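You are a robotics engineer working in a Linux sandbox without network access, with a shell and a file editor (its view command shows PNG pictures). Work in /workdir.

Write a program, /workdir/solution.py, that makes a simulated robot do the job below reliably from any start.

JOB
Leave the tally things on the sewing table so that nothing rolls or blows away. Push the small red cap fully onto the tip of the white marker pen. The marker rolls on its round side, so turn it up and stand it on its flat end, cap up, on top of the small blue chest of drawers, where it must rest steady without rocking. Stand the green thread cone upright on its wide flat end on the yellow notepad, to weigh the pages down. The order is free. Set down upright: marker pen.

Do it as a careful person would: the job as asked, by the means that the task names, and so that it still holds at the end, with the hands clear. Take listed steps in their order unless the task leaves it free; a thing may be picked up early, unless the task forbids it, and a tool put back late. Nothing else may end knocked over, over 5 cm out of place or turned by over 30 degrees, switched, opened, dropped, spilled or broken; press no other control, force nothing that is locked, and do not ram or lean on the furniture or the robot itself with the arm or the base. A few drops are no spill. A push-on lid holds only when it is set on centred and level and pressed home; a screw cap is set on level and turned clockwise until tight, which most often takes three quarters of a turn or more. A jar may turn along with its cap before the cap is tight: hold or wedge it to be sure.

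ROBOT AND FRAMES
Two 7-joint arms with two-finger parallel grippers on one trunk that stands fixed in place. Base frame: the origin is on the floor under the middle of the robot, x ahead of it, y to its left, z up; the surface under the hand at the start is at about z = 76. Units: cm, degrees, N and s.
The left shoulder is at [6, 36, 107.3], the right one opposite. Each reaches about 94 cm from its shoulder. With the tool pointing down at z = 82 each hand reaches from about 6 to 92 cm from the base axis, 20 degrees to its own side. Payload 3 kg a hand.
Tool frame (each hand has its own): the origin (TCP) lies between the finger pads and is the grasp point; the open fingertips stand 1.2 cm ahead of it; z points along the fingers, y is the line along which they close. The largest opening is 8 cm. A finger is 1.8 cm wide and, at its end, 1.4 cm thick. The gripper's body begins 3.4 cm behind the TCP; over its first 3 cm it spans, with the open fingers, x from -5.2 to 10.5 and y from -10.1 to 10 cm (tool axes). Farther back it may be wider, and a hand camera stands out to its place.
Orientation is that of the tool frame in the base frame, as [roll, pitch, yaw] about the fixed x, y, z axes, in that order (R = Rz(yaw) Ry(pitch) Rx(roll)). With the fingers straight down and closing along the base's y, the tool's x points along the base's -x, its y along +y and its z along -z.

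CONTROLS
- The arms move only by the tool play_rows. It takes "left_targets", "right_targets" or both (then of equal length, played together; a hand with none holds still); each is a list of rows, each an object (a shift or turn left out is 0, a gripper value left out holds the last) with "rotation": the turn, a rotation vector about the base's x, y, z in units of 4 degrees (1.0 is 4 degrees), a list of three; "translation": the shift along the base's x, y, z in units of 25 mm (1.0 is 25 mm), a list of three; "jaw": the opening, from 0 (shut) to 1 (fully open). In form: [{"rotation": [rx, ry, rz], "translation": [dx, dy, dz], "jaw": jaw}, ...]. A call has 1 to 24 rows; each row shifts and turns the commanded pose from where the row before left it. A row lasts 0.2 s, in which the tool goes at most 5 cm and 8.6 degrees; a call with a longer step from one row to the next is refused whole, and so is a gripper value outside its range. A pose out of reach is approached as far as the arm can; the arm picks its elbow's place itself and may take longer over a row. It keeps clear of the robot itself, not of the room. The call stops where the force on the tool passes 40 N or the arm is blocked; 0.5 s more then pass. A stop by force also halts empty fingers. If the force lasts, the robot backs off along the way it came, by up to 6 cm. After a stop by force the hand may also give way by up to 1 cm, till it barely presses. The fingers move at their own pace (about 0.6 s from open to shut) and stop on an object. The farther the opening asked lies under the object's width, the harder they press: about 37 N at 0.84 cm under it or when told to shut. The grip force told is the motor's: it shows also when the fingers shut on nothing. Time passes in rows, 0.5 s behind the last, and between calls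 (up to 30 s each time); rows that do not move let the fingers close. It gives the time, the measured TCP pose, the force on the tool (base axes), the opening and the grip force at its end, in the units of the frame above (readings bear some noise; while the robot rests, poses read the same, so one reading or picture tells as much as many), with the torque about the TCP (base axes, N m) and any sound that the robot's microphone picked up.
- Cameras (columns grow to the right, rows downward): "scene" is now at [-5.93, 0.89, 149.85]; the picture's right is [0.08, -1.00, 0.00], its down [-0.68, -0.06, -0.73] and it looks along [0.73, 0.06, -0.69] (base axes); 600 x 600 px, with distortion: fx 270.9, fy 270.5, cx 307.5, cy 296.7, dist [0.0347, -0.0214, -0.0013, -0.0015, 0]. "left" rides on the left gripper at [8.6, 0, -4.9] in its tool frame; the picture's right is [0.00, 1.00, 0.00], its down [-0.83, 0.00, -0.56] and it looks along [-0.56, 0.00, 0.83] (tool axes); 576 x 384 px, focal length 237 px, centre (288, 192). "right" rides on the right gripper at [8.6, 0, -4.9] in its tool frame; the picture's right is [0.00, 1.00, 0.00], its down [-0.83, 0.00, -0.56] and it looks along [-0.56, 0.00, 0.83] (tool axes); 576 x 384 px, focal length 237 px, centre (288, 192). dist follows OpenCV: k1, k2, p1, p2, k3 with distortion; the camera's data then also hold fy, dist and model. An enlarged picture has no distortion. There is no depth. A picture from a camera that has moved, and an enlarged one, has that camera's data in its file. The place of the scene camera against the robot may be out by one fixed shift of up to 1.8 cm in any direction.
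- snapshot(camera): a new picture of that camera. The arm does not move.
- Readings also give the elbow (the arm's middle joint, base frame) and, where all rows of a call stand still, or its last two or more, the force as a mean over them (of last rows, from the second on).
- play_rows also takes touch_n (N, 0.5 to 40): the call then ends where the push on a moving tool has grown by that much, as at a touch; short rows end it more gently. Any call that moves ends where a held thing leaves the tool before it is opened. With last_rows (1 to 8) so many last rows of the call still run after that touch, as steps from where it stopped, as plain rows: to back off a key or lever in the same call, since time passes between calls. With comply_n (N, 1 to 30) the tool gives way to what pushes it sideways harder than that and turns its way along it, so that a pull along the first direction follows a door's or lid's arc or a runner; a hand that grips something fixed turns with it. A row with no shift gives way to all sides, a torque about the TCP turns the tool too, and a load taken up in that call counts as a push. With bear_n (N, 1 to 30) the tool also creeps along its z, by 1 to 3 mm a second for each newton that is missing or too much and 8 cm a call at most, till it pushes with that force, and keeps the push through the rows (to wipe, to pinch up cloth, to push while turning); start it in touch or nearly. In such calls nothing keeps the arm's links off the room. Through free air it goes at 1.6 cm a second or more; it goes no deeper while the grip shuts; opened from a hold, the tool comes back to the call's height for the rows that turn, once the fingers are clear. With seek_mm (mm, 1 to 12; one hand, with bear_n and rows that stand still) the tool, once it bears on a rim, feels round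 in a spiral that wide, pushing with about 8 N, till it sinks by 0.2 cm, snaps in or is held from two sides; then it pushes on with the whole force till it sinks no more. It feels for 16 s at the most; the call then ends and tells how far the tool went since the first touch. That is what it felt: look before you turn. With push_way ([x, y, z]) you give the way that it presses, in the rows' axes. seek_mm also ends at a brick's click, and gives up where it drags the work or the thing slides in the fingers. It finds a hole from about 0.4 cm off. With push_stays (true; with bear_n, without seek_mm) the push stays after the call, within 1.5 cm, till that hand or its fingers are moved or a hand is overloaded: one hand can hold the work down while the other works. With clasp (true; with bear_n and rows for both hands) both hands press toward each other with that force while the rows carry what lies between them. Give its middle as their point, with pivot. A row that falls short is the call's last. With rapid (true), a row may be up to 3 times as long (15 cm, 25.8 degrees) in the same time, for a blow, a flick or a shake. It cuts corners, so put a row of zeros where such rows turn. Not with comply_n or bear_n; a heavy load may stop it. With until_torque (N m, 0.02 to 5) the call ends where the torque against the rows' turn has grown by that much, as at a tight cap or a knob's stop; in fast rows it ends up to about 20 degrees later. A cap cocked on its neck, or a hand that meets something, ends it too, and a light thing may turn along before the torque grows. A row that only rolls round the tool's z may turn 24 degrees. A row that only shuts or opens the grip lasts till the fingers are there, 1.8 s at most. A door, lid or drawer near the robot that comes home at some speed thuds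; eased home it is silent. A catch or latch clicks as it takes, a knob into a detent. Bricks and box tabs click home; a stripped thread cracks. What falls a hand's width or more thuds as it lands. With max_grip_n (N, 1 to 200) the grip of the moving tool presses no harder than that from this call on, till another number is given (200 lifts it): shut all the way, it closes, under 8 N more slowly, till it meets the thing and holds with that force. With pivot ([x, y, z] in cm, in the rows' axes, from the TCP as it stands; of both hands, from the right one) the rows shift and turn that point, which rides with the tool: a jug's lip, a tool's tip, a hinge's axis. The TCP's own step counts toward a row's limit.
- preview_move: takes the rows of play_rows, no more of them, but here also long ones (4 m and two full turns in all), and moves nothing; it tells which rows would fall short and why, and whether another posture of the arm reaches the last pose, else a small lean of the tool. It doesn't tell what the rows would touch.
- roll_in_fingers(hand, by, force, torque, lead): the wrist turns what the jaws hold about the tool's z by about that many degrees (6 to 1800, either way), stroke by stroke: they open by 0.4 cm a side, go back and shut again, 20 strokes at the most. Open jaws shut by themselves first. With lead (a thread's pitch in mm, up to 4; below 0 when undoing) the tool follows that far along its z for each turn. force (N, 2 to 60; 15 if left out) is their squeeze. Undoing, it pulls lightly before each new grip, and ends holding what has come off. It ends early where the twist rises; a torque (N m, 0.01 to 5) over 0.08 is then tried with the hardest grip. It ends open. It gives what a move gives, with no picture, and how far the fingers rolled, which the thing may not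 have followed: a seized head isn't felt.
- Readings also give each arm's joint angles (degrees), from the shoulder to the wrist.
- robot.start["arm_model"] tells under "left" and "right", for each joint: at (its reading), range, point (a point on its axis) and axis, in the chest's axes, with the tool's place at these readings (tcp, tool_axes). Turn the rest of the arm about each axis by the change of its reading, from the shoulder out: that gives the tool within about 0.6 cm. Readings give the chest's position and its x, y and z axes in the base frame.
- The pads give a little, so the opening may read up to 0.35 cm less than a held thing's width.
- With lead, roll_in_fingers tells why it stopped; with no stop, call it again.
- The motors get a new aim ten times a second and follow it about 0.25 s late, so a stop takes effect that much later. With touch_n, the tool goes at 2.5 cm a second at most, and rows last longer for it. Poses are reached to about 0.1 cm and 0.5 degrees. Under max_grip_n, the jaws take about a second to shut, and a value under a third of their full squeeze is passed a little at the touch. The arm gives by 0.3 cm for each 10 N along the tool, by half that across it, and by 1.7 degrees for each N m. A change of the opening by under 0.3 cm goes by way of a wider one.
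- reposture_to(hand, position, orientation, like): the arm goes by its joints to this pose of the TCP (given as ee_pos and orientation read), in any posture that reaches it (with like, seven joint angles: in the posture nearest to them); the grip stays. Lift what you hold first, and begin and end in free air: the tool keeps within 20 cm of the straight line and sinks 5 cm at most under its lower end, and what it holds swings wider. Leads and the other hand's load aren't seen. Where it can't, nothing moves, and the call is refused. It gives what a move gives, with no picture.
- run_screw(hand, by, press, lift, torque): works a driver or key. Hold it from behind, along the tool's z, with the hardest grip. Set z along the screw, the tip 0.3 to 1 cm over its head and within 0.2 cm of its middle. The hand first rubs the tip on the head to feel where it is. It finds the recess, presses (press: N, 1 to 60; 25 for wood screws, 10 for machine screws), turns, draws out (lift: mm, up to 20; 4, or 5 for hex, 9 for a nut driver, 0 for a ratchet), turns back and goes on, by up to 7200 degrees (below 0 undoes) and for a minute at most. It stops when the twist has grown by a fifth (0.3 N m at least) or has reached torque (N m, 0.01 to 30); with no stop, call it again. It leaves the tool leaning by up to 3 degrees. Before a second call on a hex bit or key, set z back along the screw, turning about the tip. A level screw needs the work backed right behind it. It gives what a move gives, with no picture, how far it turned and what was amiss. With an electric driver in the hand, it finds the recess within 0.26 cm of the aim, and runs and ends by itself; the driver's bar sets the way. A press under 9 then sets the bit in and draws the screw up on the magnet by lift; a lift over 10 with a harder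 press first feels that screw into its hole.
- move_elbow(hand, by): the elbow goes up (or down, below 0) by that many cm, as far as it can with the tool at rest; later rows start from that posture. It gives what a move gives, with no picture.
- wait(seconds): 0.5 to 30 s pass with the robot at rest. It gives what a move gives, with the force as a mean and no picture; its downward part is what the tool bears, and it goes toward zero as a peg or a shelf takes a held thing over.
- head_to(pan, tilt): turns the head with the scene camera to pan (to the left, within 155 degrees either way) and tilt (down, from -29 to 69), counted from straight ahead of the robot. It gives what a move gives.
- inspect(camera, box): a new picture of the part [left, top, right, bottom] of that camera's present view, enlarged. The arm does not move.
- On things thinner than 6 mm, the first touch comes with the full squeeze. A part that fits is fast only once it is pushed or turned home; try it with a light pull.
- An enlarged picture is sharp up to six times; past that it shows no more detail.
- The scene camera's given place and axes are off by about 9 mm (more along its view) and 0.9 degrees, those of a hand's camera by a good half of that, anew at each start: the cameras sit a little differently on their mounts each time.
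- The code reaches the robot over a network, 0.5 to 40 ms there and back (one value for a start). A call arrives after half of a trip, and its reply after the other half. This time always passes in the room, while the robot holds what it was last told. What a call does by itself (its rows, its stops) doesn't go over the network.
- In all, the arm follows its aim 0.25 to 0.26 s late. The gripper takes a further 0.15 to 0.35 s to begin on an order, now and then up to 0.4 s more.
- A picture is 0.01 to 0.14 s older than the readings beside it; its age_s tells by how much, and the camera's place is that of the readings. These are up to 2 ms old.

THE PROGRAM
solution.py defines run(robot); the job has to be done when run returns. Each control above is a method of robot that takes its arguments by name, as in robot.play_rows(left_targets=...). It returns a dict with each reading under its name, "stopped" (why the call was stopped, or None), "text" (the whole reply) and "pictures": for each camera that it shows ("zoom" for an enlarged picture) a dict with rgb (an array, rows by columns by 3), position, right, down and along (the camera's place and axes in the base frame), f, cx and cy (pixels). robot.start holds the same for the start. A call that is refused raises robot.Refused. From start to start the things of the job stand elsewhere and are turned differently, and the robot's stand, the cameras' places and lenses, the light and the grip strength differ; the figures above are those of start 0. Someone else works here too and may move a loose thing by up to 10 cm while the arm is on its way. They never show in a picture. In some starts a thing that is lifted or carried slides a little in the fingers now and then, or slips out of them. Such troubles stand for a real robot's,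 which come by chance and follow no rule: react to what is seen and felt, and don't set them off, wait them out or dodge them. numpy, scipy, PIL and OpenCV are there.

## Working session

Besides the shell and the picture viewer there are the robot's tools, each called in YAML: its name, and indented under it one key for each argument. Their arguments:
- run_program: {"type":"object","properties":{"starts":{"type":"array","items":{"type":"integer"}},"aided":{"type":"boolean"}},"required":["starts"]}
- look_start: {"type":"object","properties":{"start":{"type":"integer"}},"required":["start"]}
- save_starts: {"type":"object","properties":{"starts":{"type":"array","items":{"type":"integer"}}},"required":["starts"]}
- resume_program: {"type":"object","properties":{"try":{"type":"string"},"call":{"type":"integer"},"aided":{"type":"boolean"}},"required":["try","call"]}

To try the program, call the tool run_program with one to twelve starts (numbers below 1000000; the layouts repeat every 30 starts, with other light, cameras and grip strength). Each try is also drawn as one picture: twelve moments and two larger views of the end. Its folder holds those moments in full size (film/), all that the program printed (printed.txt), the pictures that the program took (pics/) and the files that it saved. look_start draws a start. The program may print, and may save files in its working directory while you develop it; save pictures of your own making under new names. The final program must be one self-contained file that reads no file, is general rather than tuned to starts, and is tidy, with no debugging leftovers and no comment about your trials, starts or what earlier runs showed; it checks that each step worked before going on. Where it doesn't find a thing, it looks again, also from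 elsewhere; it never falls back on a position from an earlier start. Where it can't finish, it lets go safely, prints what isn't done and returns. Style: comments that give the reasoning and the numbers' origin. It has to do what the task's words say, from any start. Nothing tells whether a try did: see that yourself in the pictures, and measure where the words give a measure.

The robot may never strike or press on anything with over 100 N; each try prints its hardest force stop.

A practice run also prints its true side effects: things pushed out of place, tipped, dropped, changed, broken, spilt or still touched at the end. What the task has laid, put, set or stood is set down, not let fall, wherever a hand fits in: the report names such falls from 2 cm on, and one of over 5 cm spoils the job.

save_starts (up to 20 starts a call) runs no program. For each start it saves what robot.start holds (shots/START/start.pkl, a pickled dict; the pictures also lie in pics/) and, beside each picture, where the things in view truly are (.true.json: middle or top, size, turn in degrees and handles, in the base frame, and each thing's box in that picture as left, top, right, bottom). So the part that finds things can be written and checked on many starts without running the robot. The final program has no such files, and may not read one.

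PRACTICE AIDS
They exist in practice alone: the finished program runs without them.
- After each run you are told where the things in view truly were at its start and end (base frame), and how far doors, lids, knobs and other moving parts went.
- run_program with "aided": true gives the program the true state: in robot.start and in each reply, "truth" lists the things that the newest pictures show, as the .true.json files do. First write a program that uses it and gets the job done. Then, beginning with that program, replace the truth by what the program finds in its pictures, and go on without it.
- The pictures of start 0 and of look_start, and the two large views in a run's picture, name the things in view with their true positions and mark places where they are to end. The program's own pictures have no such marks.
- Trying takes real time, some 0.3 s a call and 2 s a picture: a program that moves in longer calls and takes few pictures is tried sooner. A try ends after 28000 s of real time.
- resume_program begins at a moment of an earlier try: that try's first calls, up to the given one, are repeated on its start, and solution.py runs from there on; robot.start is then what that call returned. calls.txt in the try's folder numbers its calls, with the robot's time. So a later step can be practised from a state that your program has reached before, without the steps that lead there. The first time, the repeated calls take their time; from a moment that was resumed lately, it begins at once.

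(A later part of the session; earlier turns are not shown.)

```bash
cd /workdir && cat src/e_job.py
```

```text
# ---------------------------------------------------------------- the job

HOVER = 3.0     # a carried thing's height over its floor: clears the pad by about 2 cm
LEAN = 17.0     # of the cap as it meets the marker's neck
SPINS = range(0, 360, 15)
SLEWS = (0, -10, 10, -20, 20, -30, 30)      # at 30 degrees the open pads pass a marker by 0.6 cm


def righted(pose, place):
    """A nearly upright pose made quite upright by the least turn, with its foot at a place."""
    return shifted(swung(pose, UP, pose[:3, 3]), place - pose[:3, 3])


def approach(tool):
    """The poses of a pick: stand off, grip, lift."""
    return [backed_off(tool, 8), tool, shifted(tool, HOVER * UP)]


def placings(spots, grip):
    """Options for standing a held thing at some spots, turned any way: hover, set down, withdraw."""
    tools = [make_pose(spot, spin * UP) @ np.linalg.inv(grip) for spot in spots for spin in SPINS]
    return np.array([approach(tool)[::-1] for tool in tools]), np.zeros(len(tools))


class Job:
    """The steps of the job.  Each may be begun again after a setback, from the state it finds."""

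    def __init__(self, robot):
        self.robot, self.room = robot, Room(robot)
        self.arm = self.room.arms[0]    # the one at work
        self.cap_home = False
        self.taken = None               # the held thing's pose before it was lifted, and the tool's

    def use_arm(self, *shapes):
        """Chooses the arm that reaches some things best, and parks the other."""
        room = self.room
        room.find(*shapes)
        if not self.arm.load:
            self.arm = room.nearest_arm(*map(room.middle, shapes))
            room.park(room.arms[self.arm is room.arms[0]])
        return self.arm

    # ---- where things can go

    def placings_on(self, support, shape, grip):
        """Options for standing a held thing on the chest or the pad, the nearer its middle the better."""
        leeway = support.high[:2] - 5.5     # keeps even the cone's foot 2 cm from the edges
        offsets = np.array([(*(leeway * share * level(heading)[:2]), support.high[2])
                            for share, step in ((0, 360), (0.5, 45), (1, 45)) for heading in range(0, 360, step)])
        options, costs = placings(apply(self.room.poses[support], offsets), grip)
        costs += np.repeat(4 * np.linalg.norm(offsets[:, :2], axis=1), len(SPINS))
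        return options, costs + self.room.red_backdrop(shape, options[:, 0], options[:, 0] @ grip)

    def cappings(self, grip):
        """Options for putting the held cap on: stand off with the nib in view, hover, lean, push home."""
        marker = self.room.poses[MARKER]
        neck = apply(marker, NECK_TOP * UP)
        options, costs = placings([apply(marker, BARREL_TOP * UP)], grip)
        options = np.array([[away, shifted(home, 5 * UP), turned(shifted(home, 2.5 * UP), -LEAN * home[:3, 1], neck), home]
                            for _, home, away in options])
        return options, (costs + self.room.red_backdrop(MARKER, options[:, 0], [marker] * len(options))
                         + self.room.red_backdrop(CAP, options[:, 1], options[:, 1] @ grip))

    def spots_near(self, point):
        """The nearest places on the bare table, well within its edges, priced by their distance."""
        room = self.room
        spots = apply(room.table, list(itertools.product(range(9, 40, 4), range(-30, 31, 5), (0,))))
        spots = [spot for spot in spots if all(room.inset(spot, s) < -5 for s in (PAD, CHEST) if s in room.poses)]
        spots = np.array(sorted(spots, key=lambda spot: np.linalg.norm(spot - point))[:20])
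        return spots, np.linalg.norm(spots - point, axis=1)

    def stands_on(self, shape, support):
        pose = self.room.poses.get(shape)
        return pose is not None and stands(pose) and self.room.inset(pose[:3, 3], support) > shape.radius + 1

    # ---- taking hold

    def gripping(self, shape, pose, height, tilt):
        """The tool's pose for a grip on a thing at rest, with the pads side by side."""
        tool = pose @ tool_pose(height * UP, 0 if stands(pose) else heading_of(pose[2, :2]), tilt)
        # The fingertips stand up to 1.5 cm under the TCP, and must clear the floor.
        tool[2, 3] = max(tool[2, 3], (self.room.floor_under(shape, pose) or TABLE_Z) + 1.55)
        return tool

    def grasps(self, shape, height, tilt, slews=SLEWS):
        """Tool poses and prices for one grip: from all sides of a standing thing, and over a lying
        one slewed by some angles, which may keep the wide hand off the chest."""
        room, pose = self.room, self.room.poses[shape]
        tool = self.gripping(shape, pose, height, tilt)
        if tool[2, 2] > -0.1:
            return
        ends = apply(pose, np.outer((0, shape.length), UP))
        surroundings = room.rehearsals(self.arm, 0, touching=shape)[1]
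        for yaw in SPINS if stands(pose) else slews:
            about = turned(np.eye(4), yaw * UP, tool[:3, 3])
            if stands(pose):
                # A pad that meets the clip at a slant would spin the cap.
                to_clip = angle_between(abs((about @ tool)[:3, 1] @ pose[:3, :3]), (1, 0, 0))
                yield about @ tool, 10 * (shape is CAP and 10 < to_clip < 55)
            else:
                swing = (yaw + 90) % 180 - 90
                swung_ends = apply(turned(np.eye(4), swing * UP, tool[:3, 3]), ends)
                if swing == 0 or surroundings.distances(swung_ends).min() > 0.4:
                    yield about @ tool, abs(swing)

    def take(self, shape, grasps):
        """Grips a thing, once it is seen to keep still, at the best of some priced tool poses."""
        room, arm, planned = self.room, self.arm, self.room.poses[shape]
        tools, prices = zip(*grasps)
        tool = tools[room.go(arm, [approach(tool) for tool in tools], np.array(prices), shape)]
        room.confirm(arm, shape)
        self.robot.wait(seconds=1)
        room.confirm(arm, shape, 0.25)
        pose = room.poses[shape]
        if not stands(pose):
            tool = turned(tool, (heading_of(pose[:3, 2]) - heading_of(planned[:3, 2])) * UP, planned[:3, 3])
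        tool = shifted(tool, pose[:3, 3] - planned[:3, 3])
        arm.move(backed_off(tool, 7))
        touched = arm.feel(backed_off(tool, 1.2), 0.5, 4) or arm.feel(tool, 0.2, 4)
        if touched and np.linalg.norm(arm.pose[:3, 3] - tool[:3, 3]) > 0.5:
            raise Setback(f"the fingers met something on their way to the {shape.name}")
        if stands(pose) and room.snapshot(arm.side).overlap(shape, pose, expected=True) < 0.45:
            raise Setback(f"the {shape.name} is not between the fingers")
        arm.set_opening(0)
        if arm.opening < shape.radius:
            arm.set_opening(loose(2 * shape.radius))
            raise Setback(f"the fingers missed the {shape.name}")
        grip = np.linalg.inv(arm.pose) @ room.poses.pop(shape)
        arm.load, arm.grip = shape, swung(grip, grip[:3, 2] * (1, 0, 1), np.zeros(3))   # flat pads swing it square
        self.taken = arm.pose @ arm.grip, arm.pose

    def lift(self):
        self.arm.move(shifted(self.arm.pose, HOVER * UP), 0.5)

    def pick(self, shape, onward):
        """Lifts a thing by a grip that suits what is to follow; onward gives that grip's options."""
        room, arm = self.room, self.arm
        arm.set_opening(loose(2 * shape.radius))
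        grasps = []
        for height, tilt, price in shape.grips(room.poses[shape]):
            grip = np.linalg.inv(tool_pose(height * UP, 0, tilt))
            price += screen(*room.rehearsals(arm, arm.opening, shape, grip, MARKER), *onward(grip))[0].min()
            grasps += [(tool, price + extra) for tool, extra in self.grasps(shape, height, tilt)]
        try:
            self.take(shape, grasps)
        except NoWay:
            self.move_clear(shape)
            raise Setback(f"the {shape.name} was in an awkward place and had to be moved first") from None
        room.measure_load(arm, JUST_GRIPPED)
        self.lift()

    def move_clear(self, shape):
        """Takes a thing by any grip that there is room for, the more from above and the nearer its
        middle the better, and lays it where there is more.  If there is none, pushes it."""
        slews = SLEWS + tuple(slew + 180 for slew in SLEWS)
        grasps = [(tool, price + 2 * abs(height - shape.length / 2) + 30 * np.hypot(*tool[:2, 2]))
                  for height in np.linspace(1.2, shape.length - 1.2, 5) for tilt in range(-145, 46, 12)
                  for tool, price in self.grasps(shape, height, tilt, slews)]
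        try:
            self.take(shape, grasps)
        except NoWay:
            self.nudge(shape)
        else:
            self.lift()
            self.lay_down()

    def nudge(self, shape):
        """Pushes a thing towards open ground with the shut fingertips.

        Only a hand that stands square to the chest gets close to it, so all ways count from there.
        """
        room, arm, pose = self.room, self.arm, self.room.poses[shape]
        arm.set_opening(0)
        far, near = room.rehearsals(arm, 0, touching=shape)
        floor = room.floor_under(shape, pose) or TABLE_Z
        points = apply(pose, np.outer(np.linspace(shape.radius, shape.length - shape.radius, 3), UP))
        points[:, 2] = floor + 1.8      # for the TCP: the tips then pass 0.3 to 0.6 cm over the floor
        headings = heading_of(room.poses[CHEST][:3, 0]) + np.arange(0, 360, 15)
        hands = [tool_pose((0, 0, 0), heading, tilt) for heading in headings for tilt in (0, 28, -30, -55)]
        options, costs = [], []
        for way, length in itertools.product(map(level, headings[::2]), (3, 7)):
            track = points + np.linspace(1, length, 4)[:, None, None] * way
            if (near.distances(track).min() < 0.3 or near.edge_distance(track[-1]).min() < 5
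                    or room.floor_under(shape, shifted(pose, (length + 2) * way)) != floor):
                continue
            openness = near.distances(track[-1].mean(0) + 8 * UP).min()
            for point, aside in itertools.product(np.unique(points, axis=0), (-1, 0, 1)):
                starts = make_pose(point - (shape.radius + 2.5) * way + aside * np.cross(UP, way)) @ hands
                for start in starts[far.gaps(placed(starts, far.on_tool)).min(1) > 0]:
                    end = shifted(start, (length + 1) * way)
                    options.append([backed_off(start, 8), start, end, backed_off(end, 5)])
                    costs.append(8 * (10 - openness) + 5 * abs(aside))
        _, start, end, _ = options[room.go(arm, options, np.array(costs), shape)]
        if not arm.feel(start, 0.3, 3):
            arm.feel(end, 0.3, 4)
        arm.move(backed_off(arm.pose, 5), 1.0)

    # ---- letting go

    def let_go(self):
        """Opens the fingers and draws them back along their own line, past the thing."""
        arm = self.arm
        shape, arm.load = arm.load, None
        self.room.poses[shape] = arm.pose @ arm.grip
        arm.set_opening(loose(arm.opening))
        arm.move(backed_off(arm.pose, 8), 1.0)

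    def lay_down(self):
        """Sets the held thing on the bare table as it was taken, where it is easy to take again."""
        room, arm, shape = self.room, self.arm, self.arm.load
        pose, tool = self.taken
        middle = apply(pose, shape.length / 2 * UP)
        middle[2] = room.floor_under(shape, pose) or TABLE_Z
        spots, costs = self.spots_near(middle)
        moves = [make_pose(spot, yaw * UP) @ make_pose(-middle) for spot in spots for yaw in range(0, 360, 30)]
        again = self.gripping(shape, pose, *shape.grips(pose)[0][:2])
        ease = screen(*room.rehearsals(arm, loose(2 * shape.radius)),
                      np.array([approach(move @ again) for move in moves]), np.repeat(costs, 12))[0]
        move = moves[room.go(arm, [approach(move @ tool)[::-1] for move in moves], np.minimum(ease, 500))]
        arm.feel(shifted(move @ tool, -0.4 * UP), 0.2, 2)
        self.let_go()
        room.expect(shape, arm.side, room.snapshot(arm.side))

    def set_down(self, support):
        """Stands the held thing on the chest or the pad, lowering it until it touches."""
        room, arm, shape = self.room, self.arm, self.arm.load
        room.measure_load(arm)
        options, costs = self.placings_on(support, shape, arm.grip)
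        spot = (options[room.go(arm, options, costs), 1] @ arm.grip)[:3, 3]
        room.confirm(arm, support)
        for height in (HOVER, 1):
            room.measure_load(arm)
            upright = righted(arm.pose @ arm.grip, spot)
            arm.move(shifted(upright @ np.linalg.inv(arm.grip), height * UP), 1.0)
        touched = arm.feel(shifted(arm.pose, -2.2 * UP), 0.15, 2)
        if not touched or (arm.pose @ arm.grip)[2, 3] > spot[2] + 0.8:
            raise Setback(f"the {shape.name} did not touch down where it should")
        self.let_go()
        room.poses[shape] = righted(room.poses[shape], spot)
        room.expect(shape, arm.side, room.snapshot(arm.side))

    def stand_on(self, shape, support, landmark):
        """Stands a thing on the chest or the pad; the camera is first calibrated on a landmark."""
        room, arm = self.room, self.use_arm(shape, support)
        if arm.load not in (None, shape):
            self.lay_down()
        if not arm.load:
            room.calibrate(arm, landmark)
            room.examine(arm, support)
            self.pick(shape, lambda grip: self.placings_on(support, shape, grip))
        self.set_down(support)
        if not self.stands_on(shape, support):
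            raise Setback(f"the {shape.name} does not stand on the {support.name}")

    # ---- the cap

    def hook_cap(self):
        """Works the cap's mouth over the marker's neck; says if it is on.

        The bore is only 0.2 mm wider than the flat-topped neck, finer than the arm can aim.  So
        the cap comes down leaning, draws its low rim against the neck, which centres the two,
        and is then righted step by step while it sinks.
        """
        arm = self.arm
        neck = apply(self.room.poses[MARKER], NECK_TOP * UP)
        upright = righted(arm.pose @ arm.grip, neck)
        low_side = unit(np.cross(UP, arm.pose[:3, 1]))

        def tool(height, lean=0.0, offset=0.0):
            cap = turned(upright, lean * np.cross(UP, low_side), neck)
            return shifted(cap, height * UP + offset * low_side) @ np.linalg.inv(arm.grip)

        def height():
            return (arm.pose @ arm.grip)[2, 3] - neck[2]

        arm.move(tool(1.4), 1.0)
        if arm.feel(tool(0.35), 0.15, 1.5):     # the nib, 0.9 cm long, should enter untouched
            return False
        arm.slide(tool(0.35, LEAN, 0.2), 1.5)
        arm.feel(tool(-0.3, LEAN, 0.2), 0.05, 1.5)
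        rim = height()
        arm.slide(tool(rim + 0.08, LEAN, 0.2), 0.1)
        arm.slide(tool(rim + 0.08, LEAN, -0.22), 0.1)
        arm.feel(tool(rim - 0.4, LEAN, -0.22), 0.05, 1.5)
        for lean, offset in ((LEAN * 2 / 3, -0.22), (LEAN / 3, -0.17), (0, -0.08)):
            arm.slide(tool(height() + 0.03, lean, offset), 1.0)
            arm.feel(tool(height() - 0.3, lean, offset), 0.05, 1.5)
        arm.slide(tool(height()), 0.1)
        return arm.feel(tool(-3.0), 0.12, 4) and height() < -0.3

    def press_cap(self):
        """Pushes the cap home, where it snaps at about 12 N; says if that was heard."""
        for force in (18, 28, 32):
            self.arm.feel(shifted(self.arm.pose, -3.0 * UP), 0.15, force)
            if "snap" in "".join(self.arm.heard):
                return True
        return False

    def put_cap_on(self):
        """Pushes the cap onto the marker, which stands on the chest."""
        room, arm = self.room, self.use_arm(MARKER, CHEST)
        if not arm.load:
            room.calibrate(arm, CAP)
            room.examine(arm, CAP)
            self.pick(CAP, self.cappings)
        room.measure_load(arm)
        room.go(arm, *self.cappings(arm.grip), MARKER)
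        for _ in range(3):
            room.confirm(arm, MARKER)
            away, hover = arm.pose, shifted(backed_off(arm.pose, -8), 5 * UP)
            arm.move(hover)
            room.measure_load(arm)
            arm.heard.clear()
            if self.hook_cap():
                break
            arm.slide(shifted(arm.pose, (hover[2, 3] - arm.pose[2, 3]) * UP), 0.5)
            arm.move(hover)
            arm.move(away)
        else:
            raise Setback("the cap does not go on")
        self.cap_home = self.press_cap()
        self.let_go()
        room.poses[PEN] = righted(room.poses.pop(CAP), room.poses.pop(MARKER)[:3, 3])
        room.things = [CHEST, PAD, CONE, PEN]
        room.expect(PEN, arm.side, room.snapshot(arm.side))

    # ---- the two halves of the job

    def ensure(self, shape, support, landmark):
        """Stands a thing on its support, unless a fresh look shows that it is there."""
        self.room.find(shape, support, landmark)
        if self.stands_on(shape, support) and not self.arm.load:
            self.room.examine(self.use_arm(shape, support), shape)
        if not self.stands_on(shape, support):
            self.stand_on(shape, support, landmark)

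    def weigh_down_pad(self):
        self.ensure(CONE, PAD, CONE)

    def cap_and_stand_marker(self):
        if PEN in self.room.things:
            self.ensure(PEN, CHEST, PEN)
        else:
            self.ensure(MARKER, CHEST, CAP)
            self.put_cap_on()

    def free_hand(self):
        """Lays down what is held; if there is no way to, lowers it where it is until it touches."""
        with contextlib.suppress(Setback):
            if self.arm.load:
                self.lay_down()
        with contextlib.suppress(Setback):
            if self.arm.load:
                self.arm.feel(shifted(self.arm.pose, (TABLE_Z - self.arm.pose[2, 3]) * UP), 0.3, 2)
                self.let_go()

    def persist(self, step):
        """Begins a step again after each setback, 15 times at the most; says if it was done."""
        room, stuck = self.room, 0
        for attempt in range(15):
            room.restlessness = 3 * attempt
            try:
                step()
                return True
            except (Setback, self.robot.Refused) as setback:
                print(f"Trying again: {setback}")
                stuck = stuck + 1 if self.arm.load else 0
                if stuck > 2 or isinstance(setback, NoWay):
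                    self.free_hand()
                if not self.arm.load:
                    room.withdraw(self.arm)
        self.free_hand()
        return False


def run(robot):
    job = Job(robot)
    steps = {"the cone on the notepad": job.weigh_down_pad, "the capped marker on the chest": job.cap_and_stand_marker}
    for _ in range(2):      # the second round looks whether both still hold, and mends what does not
        undone = [name for name, step in steps.items() if not job.persist(step)]
    with contextlib.suppress(Setback):
        job.room.park(job.arm)
    print("Not done: " + "; ".join(undone) if undone else "Done.")
```

```bash
cd /workdir && sed -n 275,290p src/c_motion.py && sed -n 1,52p src/d_room.py; cat dev/build.sh; cat dev/trace.py; cat dev/inject.py 2>/dev/null; ls dev
```

```text
    Its place, height and turn are drawn apart, so that a way can rise first.  The turn is drawn
    among the joint angles, so that a wound-up wrist goes the long way round.
    """
    postures = np.array([posture, goal, EASY_POSTURE])
    across, rising, turning = random.dirichlet((0.5, 0.5, 0.1 if arm.load else 0.25), 3)
    *poses, stop = arm.links(np.vstack([postures, turning @ postures]))[:, 7]
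    places, scatter = np.array(poses)[:, :3, 3], random.uniform(0, 1.3)
    stop[:2, 3] = across @ places[:, :2] + random.normal(0, 7 * scatter, 2)
    stop[2, 3] = rising @ places[:, 2] + random.uniform(0, 20 * scatter)
    return turned(stop, scatter * random.normal(0, (8, 8, 20)), stop[:3, 3])


# ---------------------------------------------------------------- what is where

# The table and what is fixed to it, in its frame: two corners of a box, and a padding that
# includes 1.5 cm for the error of that frame.
FIXTURES = (((0, -90, -10), (150, 90, 0), 0.0),             # top, widened over the trolley beside it
            ((15, -4, 0), (15, -4, 53), 2.5),               # thread stand: pole and crossbar,
            ((5, -4, 50), (25, -4, 50), 2.5),
            ((5.5, -6.5, 7), (10.5, -1.5, 7), 3.2),         # the empty disc and its pin,
            ((8, -4, 7), (8, -4, 15), 2.0),
            ((20, -6, 7), (24, -2, 16), 4.0),               # the disc with the red cone
            ((35, 15.5, 16), (38.5, 23.5, 24.5), 1.5),      # handwheel
            ((38, 13, 0), (90, 28, 30), 1.5))               # sewing machine
RED_CONE = ((22, -4, 10), (22, -4, 13), (22, -4, 16))
HANDLES = ((8, -3.5, 1), (10.5, 3.5, 8.5), 0.3)     # in the chest's frame
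WORK_AREA = ((0, -40, 0), (60, 40, 12.5), 1.0)      # kept clear of while a thing is unaccounted for
FLOORS = (TABLE_Z, TABLE_Z + PAD_SIZE[2], TABLE_Z + CHEST_SIZE[2])
SURVEY_SPOTS = ((12, 22), (12, -22), (32, -22), (30, 20), (10, 0), (50, -20), (30, 35), (45, 0))


class Room:
    """What is known of the table and the loose things on it, and the ways to learn more."""

    def __init__(self, robot):
        self.robot = robot
        self.arms = [Arm(robot, "left"), Arm(robot, "right")]
        self.random = np.random.default_rng(0)
        pictures = robot.start["pictures"]
        self.cameras = {name: Camera(pictures[name]) for name in ("left", "right", "scene")}
        # The head's camera counts half, as its place is twice as uncertain.
        self.table = find_table([self.view(name, pictures[name]) for name in self.cameras], (1, 1, 0.5))
        self.things = [CHEST, PAD, CONE, CAP, MARKER]   # each is sought before what may be taken for it
        self.poses = {}         # of those that are found and not held
        self.given_up = set()   # those that a whole search did not find
        self.drawer_sides = (0, 180)    # both count until the chest's front or back has been seen
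        self.restlessness = 0   # a random price on each choice, so that a mistake is not repeated

    def missing(self):
        held = [arm.load for arm in self.arms]
        return [shape for shape in self.things if shape not in (*self.poses, *held, *self.given_up)]

    def middle(self, shape):
        return apply(self.poses[shape], shape.middle)

    def inset(self, point, support):
        """How far a point lies within the edges of the chest's or the pad's top."""
        return (support.high - abs(apply(np.linalg.inv(self.poses[support]), point)))[:2].min()

    def floor_under(self, shape, pose):
        """The height of what would carry a thing at a pose; None beside the table."""
        point = apply(pose, shape.length / 2 * UP)
#!/bin/bash
cd /workdir; cat src/[a-e]_*.py > solution.py
[ "$1" != final ] && cat dev/trace.py >> solution.py
[ "$1" == inject ] && echo "_INJECT = $2" >> solution.py
python3 -c "import ast;ast.parse(open('solution.py').read())"


# ---- development tracing
import time as _time, builtins as _b
np.set_printoptions(precision=2, suppress=True, linewidth=200)
_INJECT = {}
_state = {"n": 0, "truth": {}, "t": 0, "f": None, "t0": _time.time()}
_N = {"chest": "small parts chest", "pad": "tally pad", "cone": "green thread cone", "cap": "marker cap", "marker": "marker pen", "capped marker": "marker pen"}
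def _fmt(p): return f"{p[:3,3]} z{p[:3,2]} h{heading_of(p[:3,0]):.0f}"
def _wrap(cls, name, after):
    f = getattr(cls, name)
    def g(self, *a, **k):
        t = _time.time(); r = f(self, *a, **k); after(self, r, _time.time() - t, *a, **k); return r
    setattr(cls, name, g)
def _log(*a):
    if _state["f"]: _b.print(f"[{_state['n']} {_state['t']:.0f}s]", *a, file=_state["f"], flush=True)
def print(*a): _log("PRINT", *a)
def _tr(shape, pose):
    t = _state["truth"].get(_N[shape.name])
    if not t: return ""
    c = apply(pose, UP * (shape.length or shape.high[2]) / 2)
    return f"| err {c - t['centre']} true tilt {t.get('tilt')} yaw {t.get('yaw')}"
def _sight(s, r, dt, shape, name, wide):
    _log("sight", shape.name, name, None if r is None else f"{_fmt(s.poses[shape])} iou {r.overlap(shape, s.poses[shape]):.2f} seen {r.share_seen(shape, s.poses[shape]):.2f} {_tr(shape, s.poses[shape])}")
_wrap(Room, "sight", _sight)
_wrap(Job, "nudge", lambda s, r, dt, *a: _log("PRINT nudged"))
_wrap(Job, "move_clear", lambda s, r, dt, *a: _log("PRINT moved clear"))
_wrap(Room, "go", lambda s, r, dt, arm, *a, **k: _log("go", arm.side, _fmt(arm.pose), np.round(arm.joints), f"{dt:.1f}s"))
_wrap(Room, "calibrate", lambda s, r, dt, arm, shape: _log("mount", s.cameras[arm.side].mount))
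def _load(s, r, dt, arm, *a):
    p = arm.pose @ arm.grip; v = _state["view"]
    _log("load", arm.load.name, _fmt(arm.grip), "tilt", round(angle_between(p[:3, 2], UP), 1), "open", arm.opening, f"iou {v.overlap(arm.load, p, True):.2f}", _tr(arm.load, p))
_wrap(Room, "measure_load", _load)
_wrap(Room, "close_up", lambda s, r, dt, *a: _state.update(view=r))
def _feel(s, r, dt, goal, pace, force):
    if force == 1.5: _state["hook"].append(round(float((s.pose @ s.grip)[2, 3] - _state["job"].room.poses[MARKER][2, 3] - NECK_TOP), 2))
    elif force != 2.5 or r: _log("PRINT carry stop" if force == 2.5 else "feel", force, r, s.pose[:3, 3], "goal", goal[:3, 3], "F", s.force, np.round(s.joints))
_wrap(Arm, "feel", _feel)
def _hook(s, r, dt):
    _log("PRINT hook", r, _state["hook"]); _state["hook"] = []
_wrap(Job, "hook_cap", _hook)
_wrap(Job, "__init__", lambda s, r, dt, robot: _state.update(job=s, hook=[], drop=None, drops=0, rng=np.random.default_rng(int(abs(robot.start["pictures"]["left"]["rgb"].sum())))))
def _take(s, r, dt, shape, grasps):
    _log("PRINT take", shape.name, s.arm.side, f"grip {180 - angle_between(s.arm.grip[:3, 2], UP):.0f}", "open", s.arm.opening)
    hit = _state["rng"].random() < _INJECT.get(shape.name, 0) and _state["drops"] < 4
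    _state["drop"] = _state["rng"].uniform(4, 24 if shape is CONE else 36) if hit else None
_wrap(Job, "take", _take)
def _lost(s, r, dt, *a):
    if _state.pop("lost", None):
        T = np.linalg.inv(s.table)
        _log("PRINT landed", [(sh.name, np.round(apply(T, apply(p, sh.length / 2 * UP))).tolist(), "up" if stands(p) else round(heading_of(T[:3, :3] @ p[:3, 2]))) for sh, p in s.poses.items() if sh.name == _state["what"]], "chest", np.round(apply(T, s.poses[CHEST][:3, 3])[:2]))
_wrap(Room, "find", _lost)
class _Robot:
    def __init__(s, robot): s._r = robot; s.start = robot.start; s.Refused = robot.Refused; s.note(robot.start, "start")
    def note(s, r, name):
        for t in [t for t in r.get("truth") or [] if t["name"] in _N.values()]:
            old = _state["truth"].get(t["name"])
            held = [a.load.name for a in _state.get("arms", []) if a.load]
            if old and np.linalg.norm(np.subtract(old["centre"], t["centre"])) > 1.0 and t["name"] not in [_N[h] for h in held]:
                _log("TRUTH moved", t["name"], old["centre"], t["centre"], old.get("yaw"), t.get("yaw"), t.get("tilt"), name)
            _state["truth"][t["name"]] = t
    def __getattr__(s, name):
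        f = getattr(s._r, name)
        def g(**k):
            arm = _state["job"].arm if "job" in _state else None
            if name == "play_rows" and k.get("touch_n") == 2.5 and _state["drop"] is not None:
                key = f"{arm.side}_targets"; rows = k[key]; step = 2.5 * np.linalg.norm(rows[0]["translation"])
                if step * len(rows) < _state["drop"]: _state["drop"] -= step * len(rows)
                else:
                    n = max(1, int(_state["drop"] / step)); _state["drop"] = None; _state["drops"] += 1
                    f(**{key: rows[:n]}); _state["n"] += 2
                    if arm.load is CONE:
                        ax = arm.pose[:3, 1] * _state["rng"].choice((-1, 1)); f(**{key: [{"rotation": ax.tolist()}] * 8}); _state["n"] += 1
                    f(**{key: [{"jaw": 1 if arm.load is CONE else (arm.opening + 0.5) / 8}] * 3})
                    k = {key: [{"jaw": 0}]}; _log("PRINT injected drop")
            r = f(**k); _state["n"] += name != "preview_move"; _state["t"] = r.get("time", _state["t"]); s.note(r, name)
            if arm and arm.load and name == "play_rows" and r[f"{arm.side}_opening"] < arm.load.radius:
                _state.update(lost=True, what=arm.load.name)
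                _log("PRINT lost at", np.round(apply(np.linalg.inv(_state["job"].room.table), r[f"{arm.side}_ee_pos"])), "tilt", round(angle_between(Rotation.from_euler("xyz", r[f"{arm.side}_orientation"], degrees=True).apply(arm.grip[:3, 2]), UP)))
            for l in r.get("text", "").split("\n"):
                if l.startswith("heard"): _log(l)
            if r.get("stopped") and "as much as was asked" not in r["stopped"]: _log("STOP", r["stopped"])
            return r
        return g
_wrap(Room, "__init__", lambda s, r, dt, robot: _state.update(arms=s.arms))
_run = run
def run(robot):
    _state["f"] = open("trace.txt", "w")
    _run(_Robot(robot))
    _log("END real", round(_time.time() - _state["t0"]))
base.py
build.sh
cam.py
drops.py
ed.py
ev.sh
kin.py
lp.py
mont.py
pic.py
sim.py
t.py
t1.py
t2.py
t3.py
t4.py
t5.py
t6.py
tr.sh
trace.py
tv.py
why.py
```

```bash
cd /workdir && cat dev/sim.py && cat dev/drops.py && cat dev/ev.sh dev/tr.sh dev/ed.py
```

```text
"""Kinematic harness: no pictures, perception = truth."""
import sys,json,pickle,time,os
exec(''.join(open(f'src/{f}').read() for f in sorted(os.listdir('src')) if f.endswith('.py')))
np.set_printoptions(precision=1,suppress=True,linewidth=200)
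def truth(s):
    th={}
    for c in ['scene','left','right']:
        for t in json.load(open(f'shots/{s}/pics/000_{c}.true.json'))['things']: th[t['name']]=t
    return th
def true_poses(n):
    th=truth(n); P={}
    for sh,nm in {CHEST:'small parts chest',PAD:'tally pad',CONE:'green thread cone',CAP:'marker cap'}.items():
        t=th[nm]; P[sh]=make_pose((*t['centre'][:2],76),(t['yaw']+90*(sh is CAP))*UP)
    t=th['marker pen']; P[MARKER]=lying(MARKER,t['centre'],t['yaw']+90)
    return P
def lying(sh,c,h,floor=76):
    p=sh.resting(floor,h,True); return shifted(p,(np.array([c[0],c[1],0])-apply(p,sh.length/2*UP))*(1,1,0))
class Rob:
    class Refused(Exception): pass
    def __init__(s,n): s.start=pickle.load(open(f'shots/{n}/start.pkl','rb'))
    def wait(s,**k): pass
    def head_to(s,**k): pass
class V:
    def overlap(s,*a,**k): return 1
    def share_seen(s,*a): return 1
S={'log':[],'carry':{}, 'room':None}
def slide(s,goal,pace,touch_n=None):
    sh,tu=(d[0] for d in differences(s.pose[None],goal[None])); n=int(max(np.linalg.norm(sh)/(0.2 if pace<0.4 else 1.5),np.linalg.norm(tu)/0.06))+1; st=s.pose
    s.stopped=None
    for k in range(1,n+1):
        aim=st.copy(); aim[:3,3]+=sh*k/n; aim[:3,:3]=Rotation.from_rotvec(tu*k/n).as_matrix()@st[:3,:3]
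        j,ok=s.solve(s.joints[None],aim[None],3); s.joints=j[0]; s.pose=s.links(j)[0,7]
        if s.load:
            p=s.pose@s.grip; m=apply(p,s.load.length/2*UP); S['carry'].setdefault(s.load.name,[]).append(apply(np.linalg.inv(S['room'].table),m))
            fl=S['room'].floor_under(s.load,p) or 0
            if touch_n==2 and m[2]-(s.load.length/2 if stands(p) else s.load.radius*.8)<fl: s.stopped='touch'; return True
    return False
Arm.slide=slide
def set_opening(s,o):
    s.opening=o if o or not S['target'] else (5.1 if S['target'] is CONE else 1.8)
Arm.set_opening=set_opening
Room.snapshot=lambda s,*a:V()
def sight(s,shape,*a):
    s.drawer_sides=(0,)
    if shape in S['P']: s.poses[shape]=S['P'].pop(shape)
    return V() if shape in s.poses else None
Room.sight=sight
Room.measure_load=lambda s,*a:None
def calibrate(s,arm,shape):
    if s.cameras[arm.side].landmark is None:
        for closer,swing,tilt in ((-3,-40,15),(0,0,45),(-3,40,15),(4,0,0)): s.examine(arm,shape,closer,swing=swing,tilt=tilt)
    s.cameras[arm.side].landmark=shape
Room.calibrate=calibrate
_take=Job.take
def take(s,shape,*a):
    S['target']=shape; _take(s,shape,*a); S['log'].append(f"{shape.name[:4]}@{180-angle_between(s.arm.grip[:3,2],UP):.0f}")
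Job.take=take
_nudge=Job.nudge
def nudge(s,shape):
    fe=Arm.feel; st=[]
    def feel(a,goal,pace,force): st.append(goal[:3,3]); return fe(a,goal,pace,force)
    Arm.feel=feel; S['target']=None
    try: _nudge(s,shape)
    finally: Arm.feel=fe
    d=st[1]-st[0]; d-=unit(d); s.room.poses[shape]=shifted(s.room.poses[shape],d); S['log'].append(f'nudge{np.linalg.norm(d):.0f}')
Job.nudge=nudge
def hook(s):
    s.arm.slide(righted(s.arm.pose@s.arm.grip,apply(s.room.poses[MARKER],BARREL_TOP*UP))@np.linalg.inv(s.arm.grip),1); return True
Job.hook_cap=hook; Job.press_cap=lambda s:True
_ft=find_table
def new_job(n):
    global find_table
    f=f'/tmp/table{n}.npy'
    find_table=(lambda *a:np.load(f)) if os.path.exists(f) else _ft
    job=Job(Rob(n)); np.save(f,job.room.table); S.update(P=true_poses(n),log=[],carry={},room=job.room); return job
def print(*a,**k):
    import builtins
    if a and str(a[0]).startswith('Trying'): S['log'].append(a[0][14:])
    else: builtins.print(*a,**k,flush=True)
def stats():
    out=[]
    for k,p in S['carry'].items():
        p=np.array(p); out.append(f"{k[:4]} len {np.linalg.norm(np.diff(p,axis=0),axis=1).sum():.0f} top {p[:,2].max():.0f} edge {np.minimum(p[:,0],40-abs(p[:,1])).min():.0f}")
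    return ' | '.join(out)
if __name__=='__main__':
    for n in map(int,sys.argv[1:]):
        t=time.time(); job=new_job(n); ok=[job.persist(s) for s in (job.weigh_down_pad,job.cap_and_stand_marker)]
        print(n,ok,S['log'][:7],stats(),f'{time.time()-t:.0f}s')
exec(open('dev/why.py').read().split("if __name__=='__main__':\n  ims")[0])
what={'m':MARKER,'c':CAP,'k':CONE}[sys.argv[1]]; rng=np.random.default_rng(int(sys.argv[2])); res=[]
for it in range(int(sys.argv[3])):
    n=int(rng.integers(30)); job=new_job(n); room=job.room; P=S['P']; room.find()
    sup=PAD if what is CONE else CHEST
    while True:
        a=rng.random(); c=(1-a)*apply(room.poses[what],what.length/2*UP)+a*room.poses[sup][:3,3]+rng.normal(0,6,3)
        p=lying(what,c,rng.uniform(0,360))
        if what is not MARKER and rng.random()<.4: p=make_pose((*c[:2],76),rng.uniform(0,360)*UP)
        if what is CAP and np.linalg.norm(c[:2]-room.poses[CHEST][:2,3])<3: continue
        pass; ends=apply(p,np.outer(np.linspace(0,what.length,5),UP))
        ins=[room.inset(e,CHEST) for e in ends]; t=apply(np.linalg.inv(room.table),ends)
        if ins[2]>1: p=shifted(p,12.2*UP)
        elif max(ins)>-what.radius: continue
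        elif room.inset(ends[2],PAD)>0: p=shifted(p,.8*UP)
        if t[2,0]<1 or abs(t[2,1])>39: continue
        ends=apply(p,np.outer(np.linspace(0,what.length,5),UP))
        d=room.rehearsals(room.arms[0],0,touching=what)[1].distances(ends)
        if (d[:,1:8]<what.radius-1.5).any() or (d[:,-5]<what.radius*.6).any(): continue
        break
    room.poses[what]=p
    if len(sys.argv)>4 and str(it) not in sys.argv[4:]: continue
    if what is CAP: room.poses[MARKER]=make_pose(room.poses[CHEST][:3,3]+12.2*UP)
    im=draw(room); t0=time.time(); ok=False
    for k in range(6):
        try: (job.weigh_down_pad if what is CONE else job.put_cap_on if what is CAP else lambda:job.ensure(MARKER,CHEST,CAP))(); ok=True; break
        except Setback as e:
            S['log'].append(str(e)[-11:]); room.restlessness=3*k+3
            if isinstance(e,NoWay): job.free_hand()
            room.withdraw(job.arm)
    res.append((ok,len(S['log'])))
    if not ok or len(S['log'])>3:
        print(it,n,ok,S['log'][:12],f'{time.time()-t0:.0f}s'); cv2.putText(im,f'{it} L{n} {ok}',(10,30),0,1,(0,0,0),2); cv2.imwrite(f'/tmp/drop_{sys.argv[1]}{it:02d}.png',im)
print(sys.argv[1],'ok',sum(o for o,_ in res),'direct',sum(o and l==1 for o,l in res),'of',len(res))
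#!/bin/bash
# short event list of the runs from a number on
cd /workdir/runs; for d in $(ls -d */ | awk -F_ -v a=$1 -v b=${2:-9999} '$1>=a && $1<=b'); do echo "== $d"; grep -E "PRINT|TRUTH|STOP|END" $d/trace.txt | grep -v "held thing left" | sed -E 's/ +/ /g; s/\[ /[/g; s/ \]/]/g; s/PRINT //; s/Trying again: /! /; s/\.0\b//g' | cut -c1-${W:-150}; done
#!/bin/bash
# trace of one run between two call numbers
awk -v a=$2 -v b=$3 '{n=substr($1,2)+0} n>=a && n<=b' /workdir/runs/$1/trace.txt | sed -E 's/ +/ /g; s/\[ /[/g; s/ \]/]/g' | cut -c1-${W:-190}
def sub(path, old, new):
    s=open(path).read(); assert s.count(old)==1,(path,old,s.count(old)); open(path,'w').write(s.replace(old,new))
def between(path, a, b, new):
    s=open(path).read(); assert s.count(a)==1,(a,s.count(a)); i=s.index(a); j=s.index(b,i) if b else len(s); open(path,'w').write(s[:i]+new+s[j:])
A,B,C,D,E=['/workdir/src/'+f for f in ('a_head.py','b_vision.py','c_motion.py','d_room.py','e_job.py')]
```

```bash
cd /workdir && export OMP_NUM_THREADS=1 && (timeout 560 python3 dev/sim.py $(seq 0 2 28) > /tmp/simA.txt 2>&1 & timeout 560 python3 dev/sim.py $(seq 1 2 29) > /tmp/simB.txt 2>&1; wait); sort -n /tmp/simA.txt /tmp/simB.txt | cut -c1-220
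```

```text
0 [True, True] ['cone@10', 'mark@78', 'cap@20'] cone len 27 top 10 edge 3 | mark len 39 top 23 edge 8 | cap len 44 top 31 edge 7 10s
1 [True, True] ['cone@10', 'mark@78', 'cap@20'] cone len 32 top 10 edge 3 | mark len 40 top 22 edge 9 | cap len 43 top 31 edge 5 9s
2 [True, True] ['cone@28', 'mark@78', 'cap@20'] cone len 38 top 10 edge 5 | mark len 43 top 21 edge 9 | cap len 42 top 31 edge 6 9s
3 [True, True] ['cone@10', 'mark@78', 'cap@20'] cone len 26 top 10 edge 8 | mark len 39 top 23 edge 9 | cap len 42 top 31 edge 7 10s
4 [True, True] ['cone@10', 'mark@78', 'cap@20'] cone len 28 top 10 edge 4 | mark len 37 top 22 edge 9 | cap len 45 top 31 edge 5 10s
5 [True, True] ['cone@10', 'mark@88', 'cap@32'] cone len 33 top 10 edge 8 | mark len 34 top 21 edge 9 | cap len 39 top 30 edge 7 9s
6 [True, True] ['cone@10', 'mark@78', 'cap@20'] cone len 29 top 10 edge 6 | mark len 41 top 21 edge 9 | cap len 42 top 31 edge 6 10s
7 [True, True] ['cone@10', 'mark@78', 'cap@20'] cone len 31 top 10 edge 3 | mark len 41 top 23 edge 9 | cap len 45 top 31 edge 6 11s
8 [True, True] ['cone@10', 'mark@78', 'cap@20'] cone len 25 top 10 edge 6 | mark len 38 top 22 edge 9 | cap len 42 top 31 edge 6 9s
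9 [True, True] ['cone@10', 'mark@78', 'cap@20'] cone len 26 top 10 edge 7 | mark len 38 top 23 edge 9 | cap len 43 top 31 edge 6 10s
10 [True, True] ['cone@28', 'mark@78', 'cap@20'] cone len 36 top 10 edge 4 | mark len 40 top 23 edge 9 | cap len 43 top 31 edge 6 10s
11 [True, True] ['cone@10', 'mark@78', 'cap@20'] cone len 40 top 11 edge 4 | mark len 40 top 21 edge 9 | cap len 40 top 31 edge 7 11s
12 [True, True] ['cone@10', 'mark@78', 'cap@20'] cone len 24 top 10 edge 7 | mark len 34 top 22 edge 10 | cap len 46 top 31 edge 7 10s
13 [True, True] ['cone@10', 'mark@78', 'cap@20'] cone len 31 top 10 edge 4 | mark len 42 top 21 edge 9 | cap len 42 top 31 edge 6 10s
14 [True, True] ['cone@10', 'mark@88', 'cap@32'] cone len 32 top 10 edge 5 | mark len 39 top 21 edge 9 | cap len 53 top 30 edge 6 10s
15 [True, True] ['cone@10', 'mark@78', 'cap@20'] cone len 25 top 10 edge 5 | mark len 35 top 22 edge 10 | cap len 45 top 31 edge 6 11s
16 [True, True] ['cone@10', 'mark@78', 'cap@20'] cone len 27 top 10 edge 7 | mark len 36 top 22 edge 9 | cap len 45 top 31 edge 7 9s
17 [True, True] ['cone@28', 'mark@78', 'cap@20'] cone len 28 top 10 edge 8 | mark len 39 top 22 edge 9 | cap len 42 top 31 edge 7 10s
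18 [True, True] ['cone@10', 'mark@78', 'cap@20'] cone len 26 top 10 edge 7 | mark len 37 top 22 edge 9 | cap len 45 top 31 edge 5 11s
19 [True, True] ['cone@10', 'mark@78', 'cap@20'] cone len 31 top 11 edge 5 | mark len 41 top 21 edge 10 | cap len 39 top 31 edge 7 11s
20 [True, True] ['cone@28', 'mark@78', 'cap@20'] cone len 42 top 10 edge 5 | mark len 44 top 21 edge 9 | cap len 43 top 31 edge 6 11s
21 [True, True] ['cone@10', 'mark@78', 'cap@20'] cone len 29 top 10 edge 6 | mark len 36 top 21 edge 9 | cap len 42 top 31 edge 6 11s
22 [True, True] ['cone@45', 'mark@78', 'cap@20'] cone len 44 top 10 edge 5 | mark len 39 top 23 edge 8 | cap len 39 top 31 edge 6 10s
23 [True, True] ['cone@10', 'mark@78', 'cap@20'] cone len 27 top 10 edge 7 | mark len 36 top 21 edge 9 | cap len 42 top 31 edge 6 10s
24 [True, True] ['cone@10', 'mark@78', 'cap@20'] cone len 27 top 10 edge 5 | mark len 34 top 22 edge 9 | cap len 44 top 31 edge 6 11s
25 [True, True] ['cone@10', 'mark@78', 'cap@20'] cone len 26 top 10 edge 6 | mark len 38 top 21 edge 9 | cap len 43 top 31 edge 6 11s
26 [True, True] ['cone@10', 'mark@78', 'cap@20'] cone len 30 top 10 edge 5 | mark len 38 top 21 edge 10 | cap len 43 top 31 edge 6 9s
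27 [True, True] ['cone@10', 'mark@78', 'cap@20'] cone len 25 top 11 edge 11 | mark len 39 top 23 edge 10 | cap len 43 top 31 edge 6 10s
28 [True, True] ['cone@10', 'mark@78', 'cap@20'] cone len 24 top 10 edge 3 | mark len 41 top 23 edge 9 | cap len 42 top 31 edge 6 11s
29 [True, True] ['cone@10', 'mark@78', 'cap@20'] cone len 38 top 10 edge 6 | mark len 37 top 21 edge 10 | cap len 43 top 31 edge 7 11s
```

```bash
cd /workdir && export OMP_NUM_THREADS=1 && (timeout 500 python3 dev/drops.py k 1 20 > /tmp/kA.txt 2>&1 & timeout 500 python3 dev/drops.py k 2 20 > /tmp/kB.txt 2>&1; wait); cat /tmp/kA.txt /tmp/kB.txt | cut -c1-220; dev/build.sh; ls runs | tail -3
```

```text
k ok 20 direct 17 of 20
4 14 False ['cone@80', 'no free way', 'cone@80', 'no free way', 'cone@80', 'no free way', 'cone@80', 'no free way', 'cone@80', 'no free way', 'cone@80', 'no free way'] 19s
k ok 19 direct 16 of 20
020_start15
020_start16
020_start9
```

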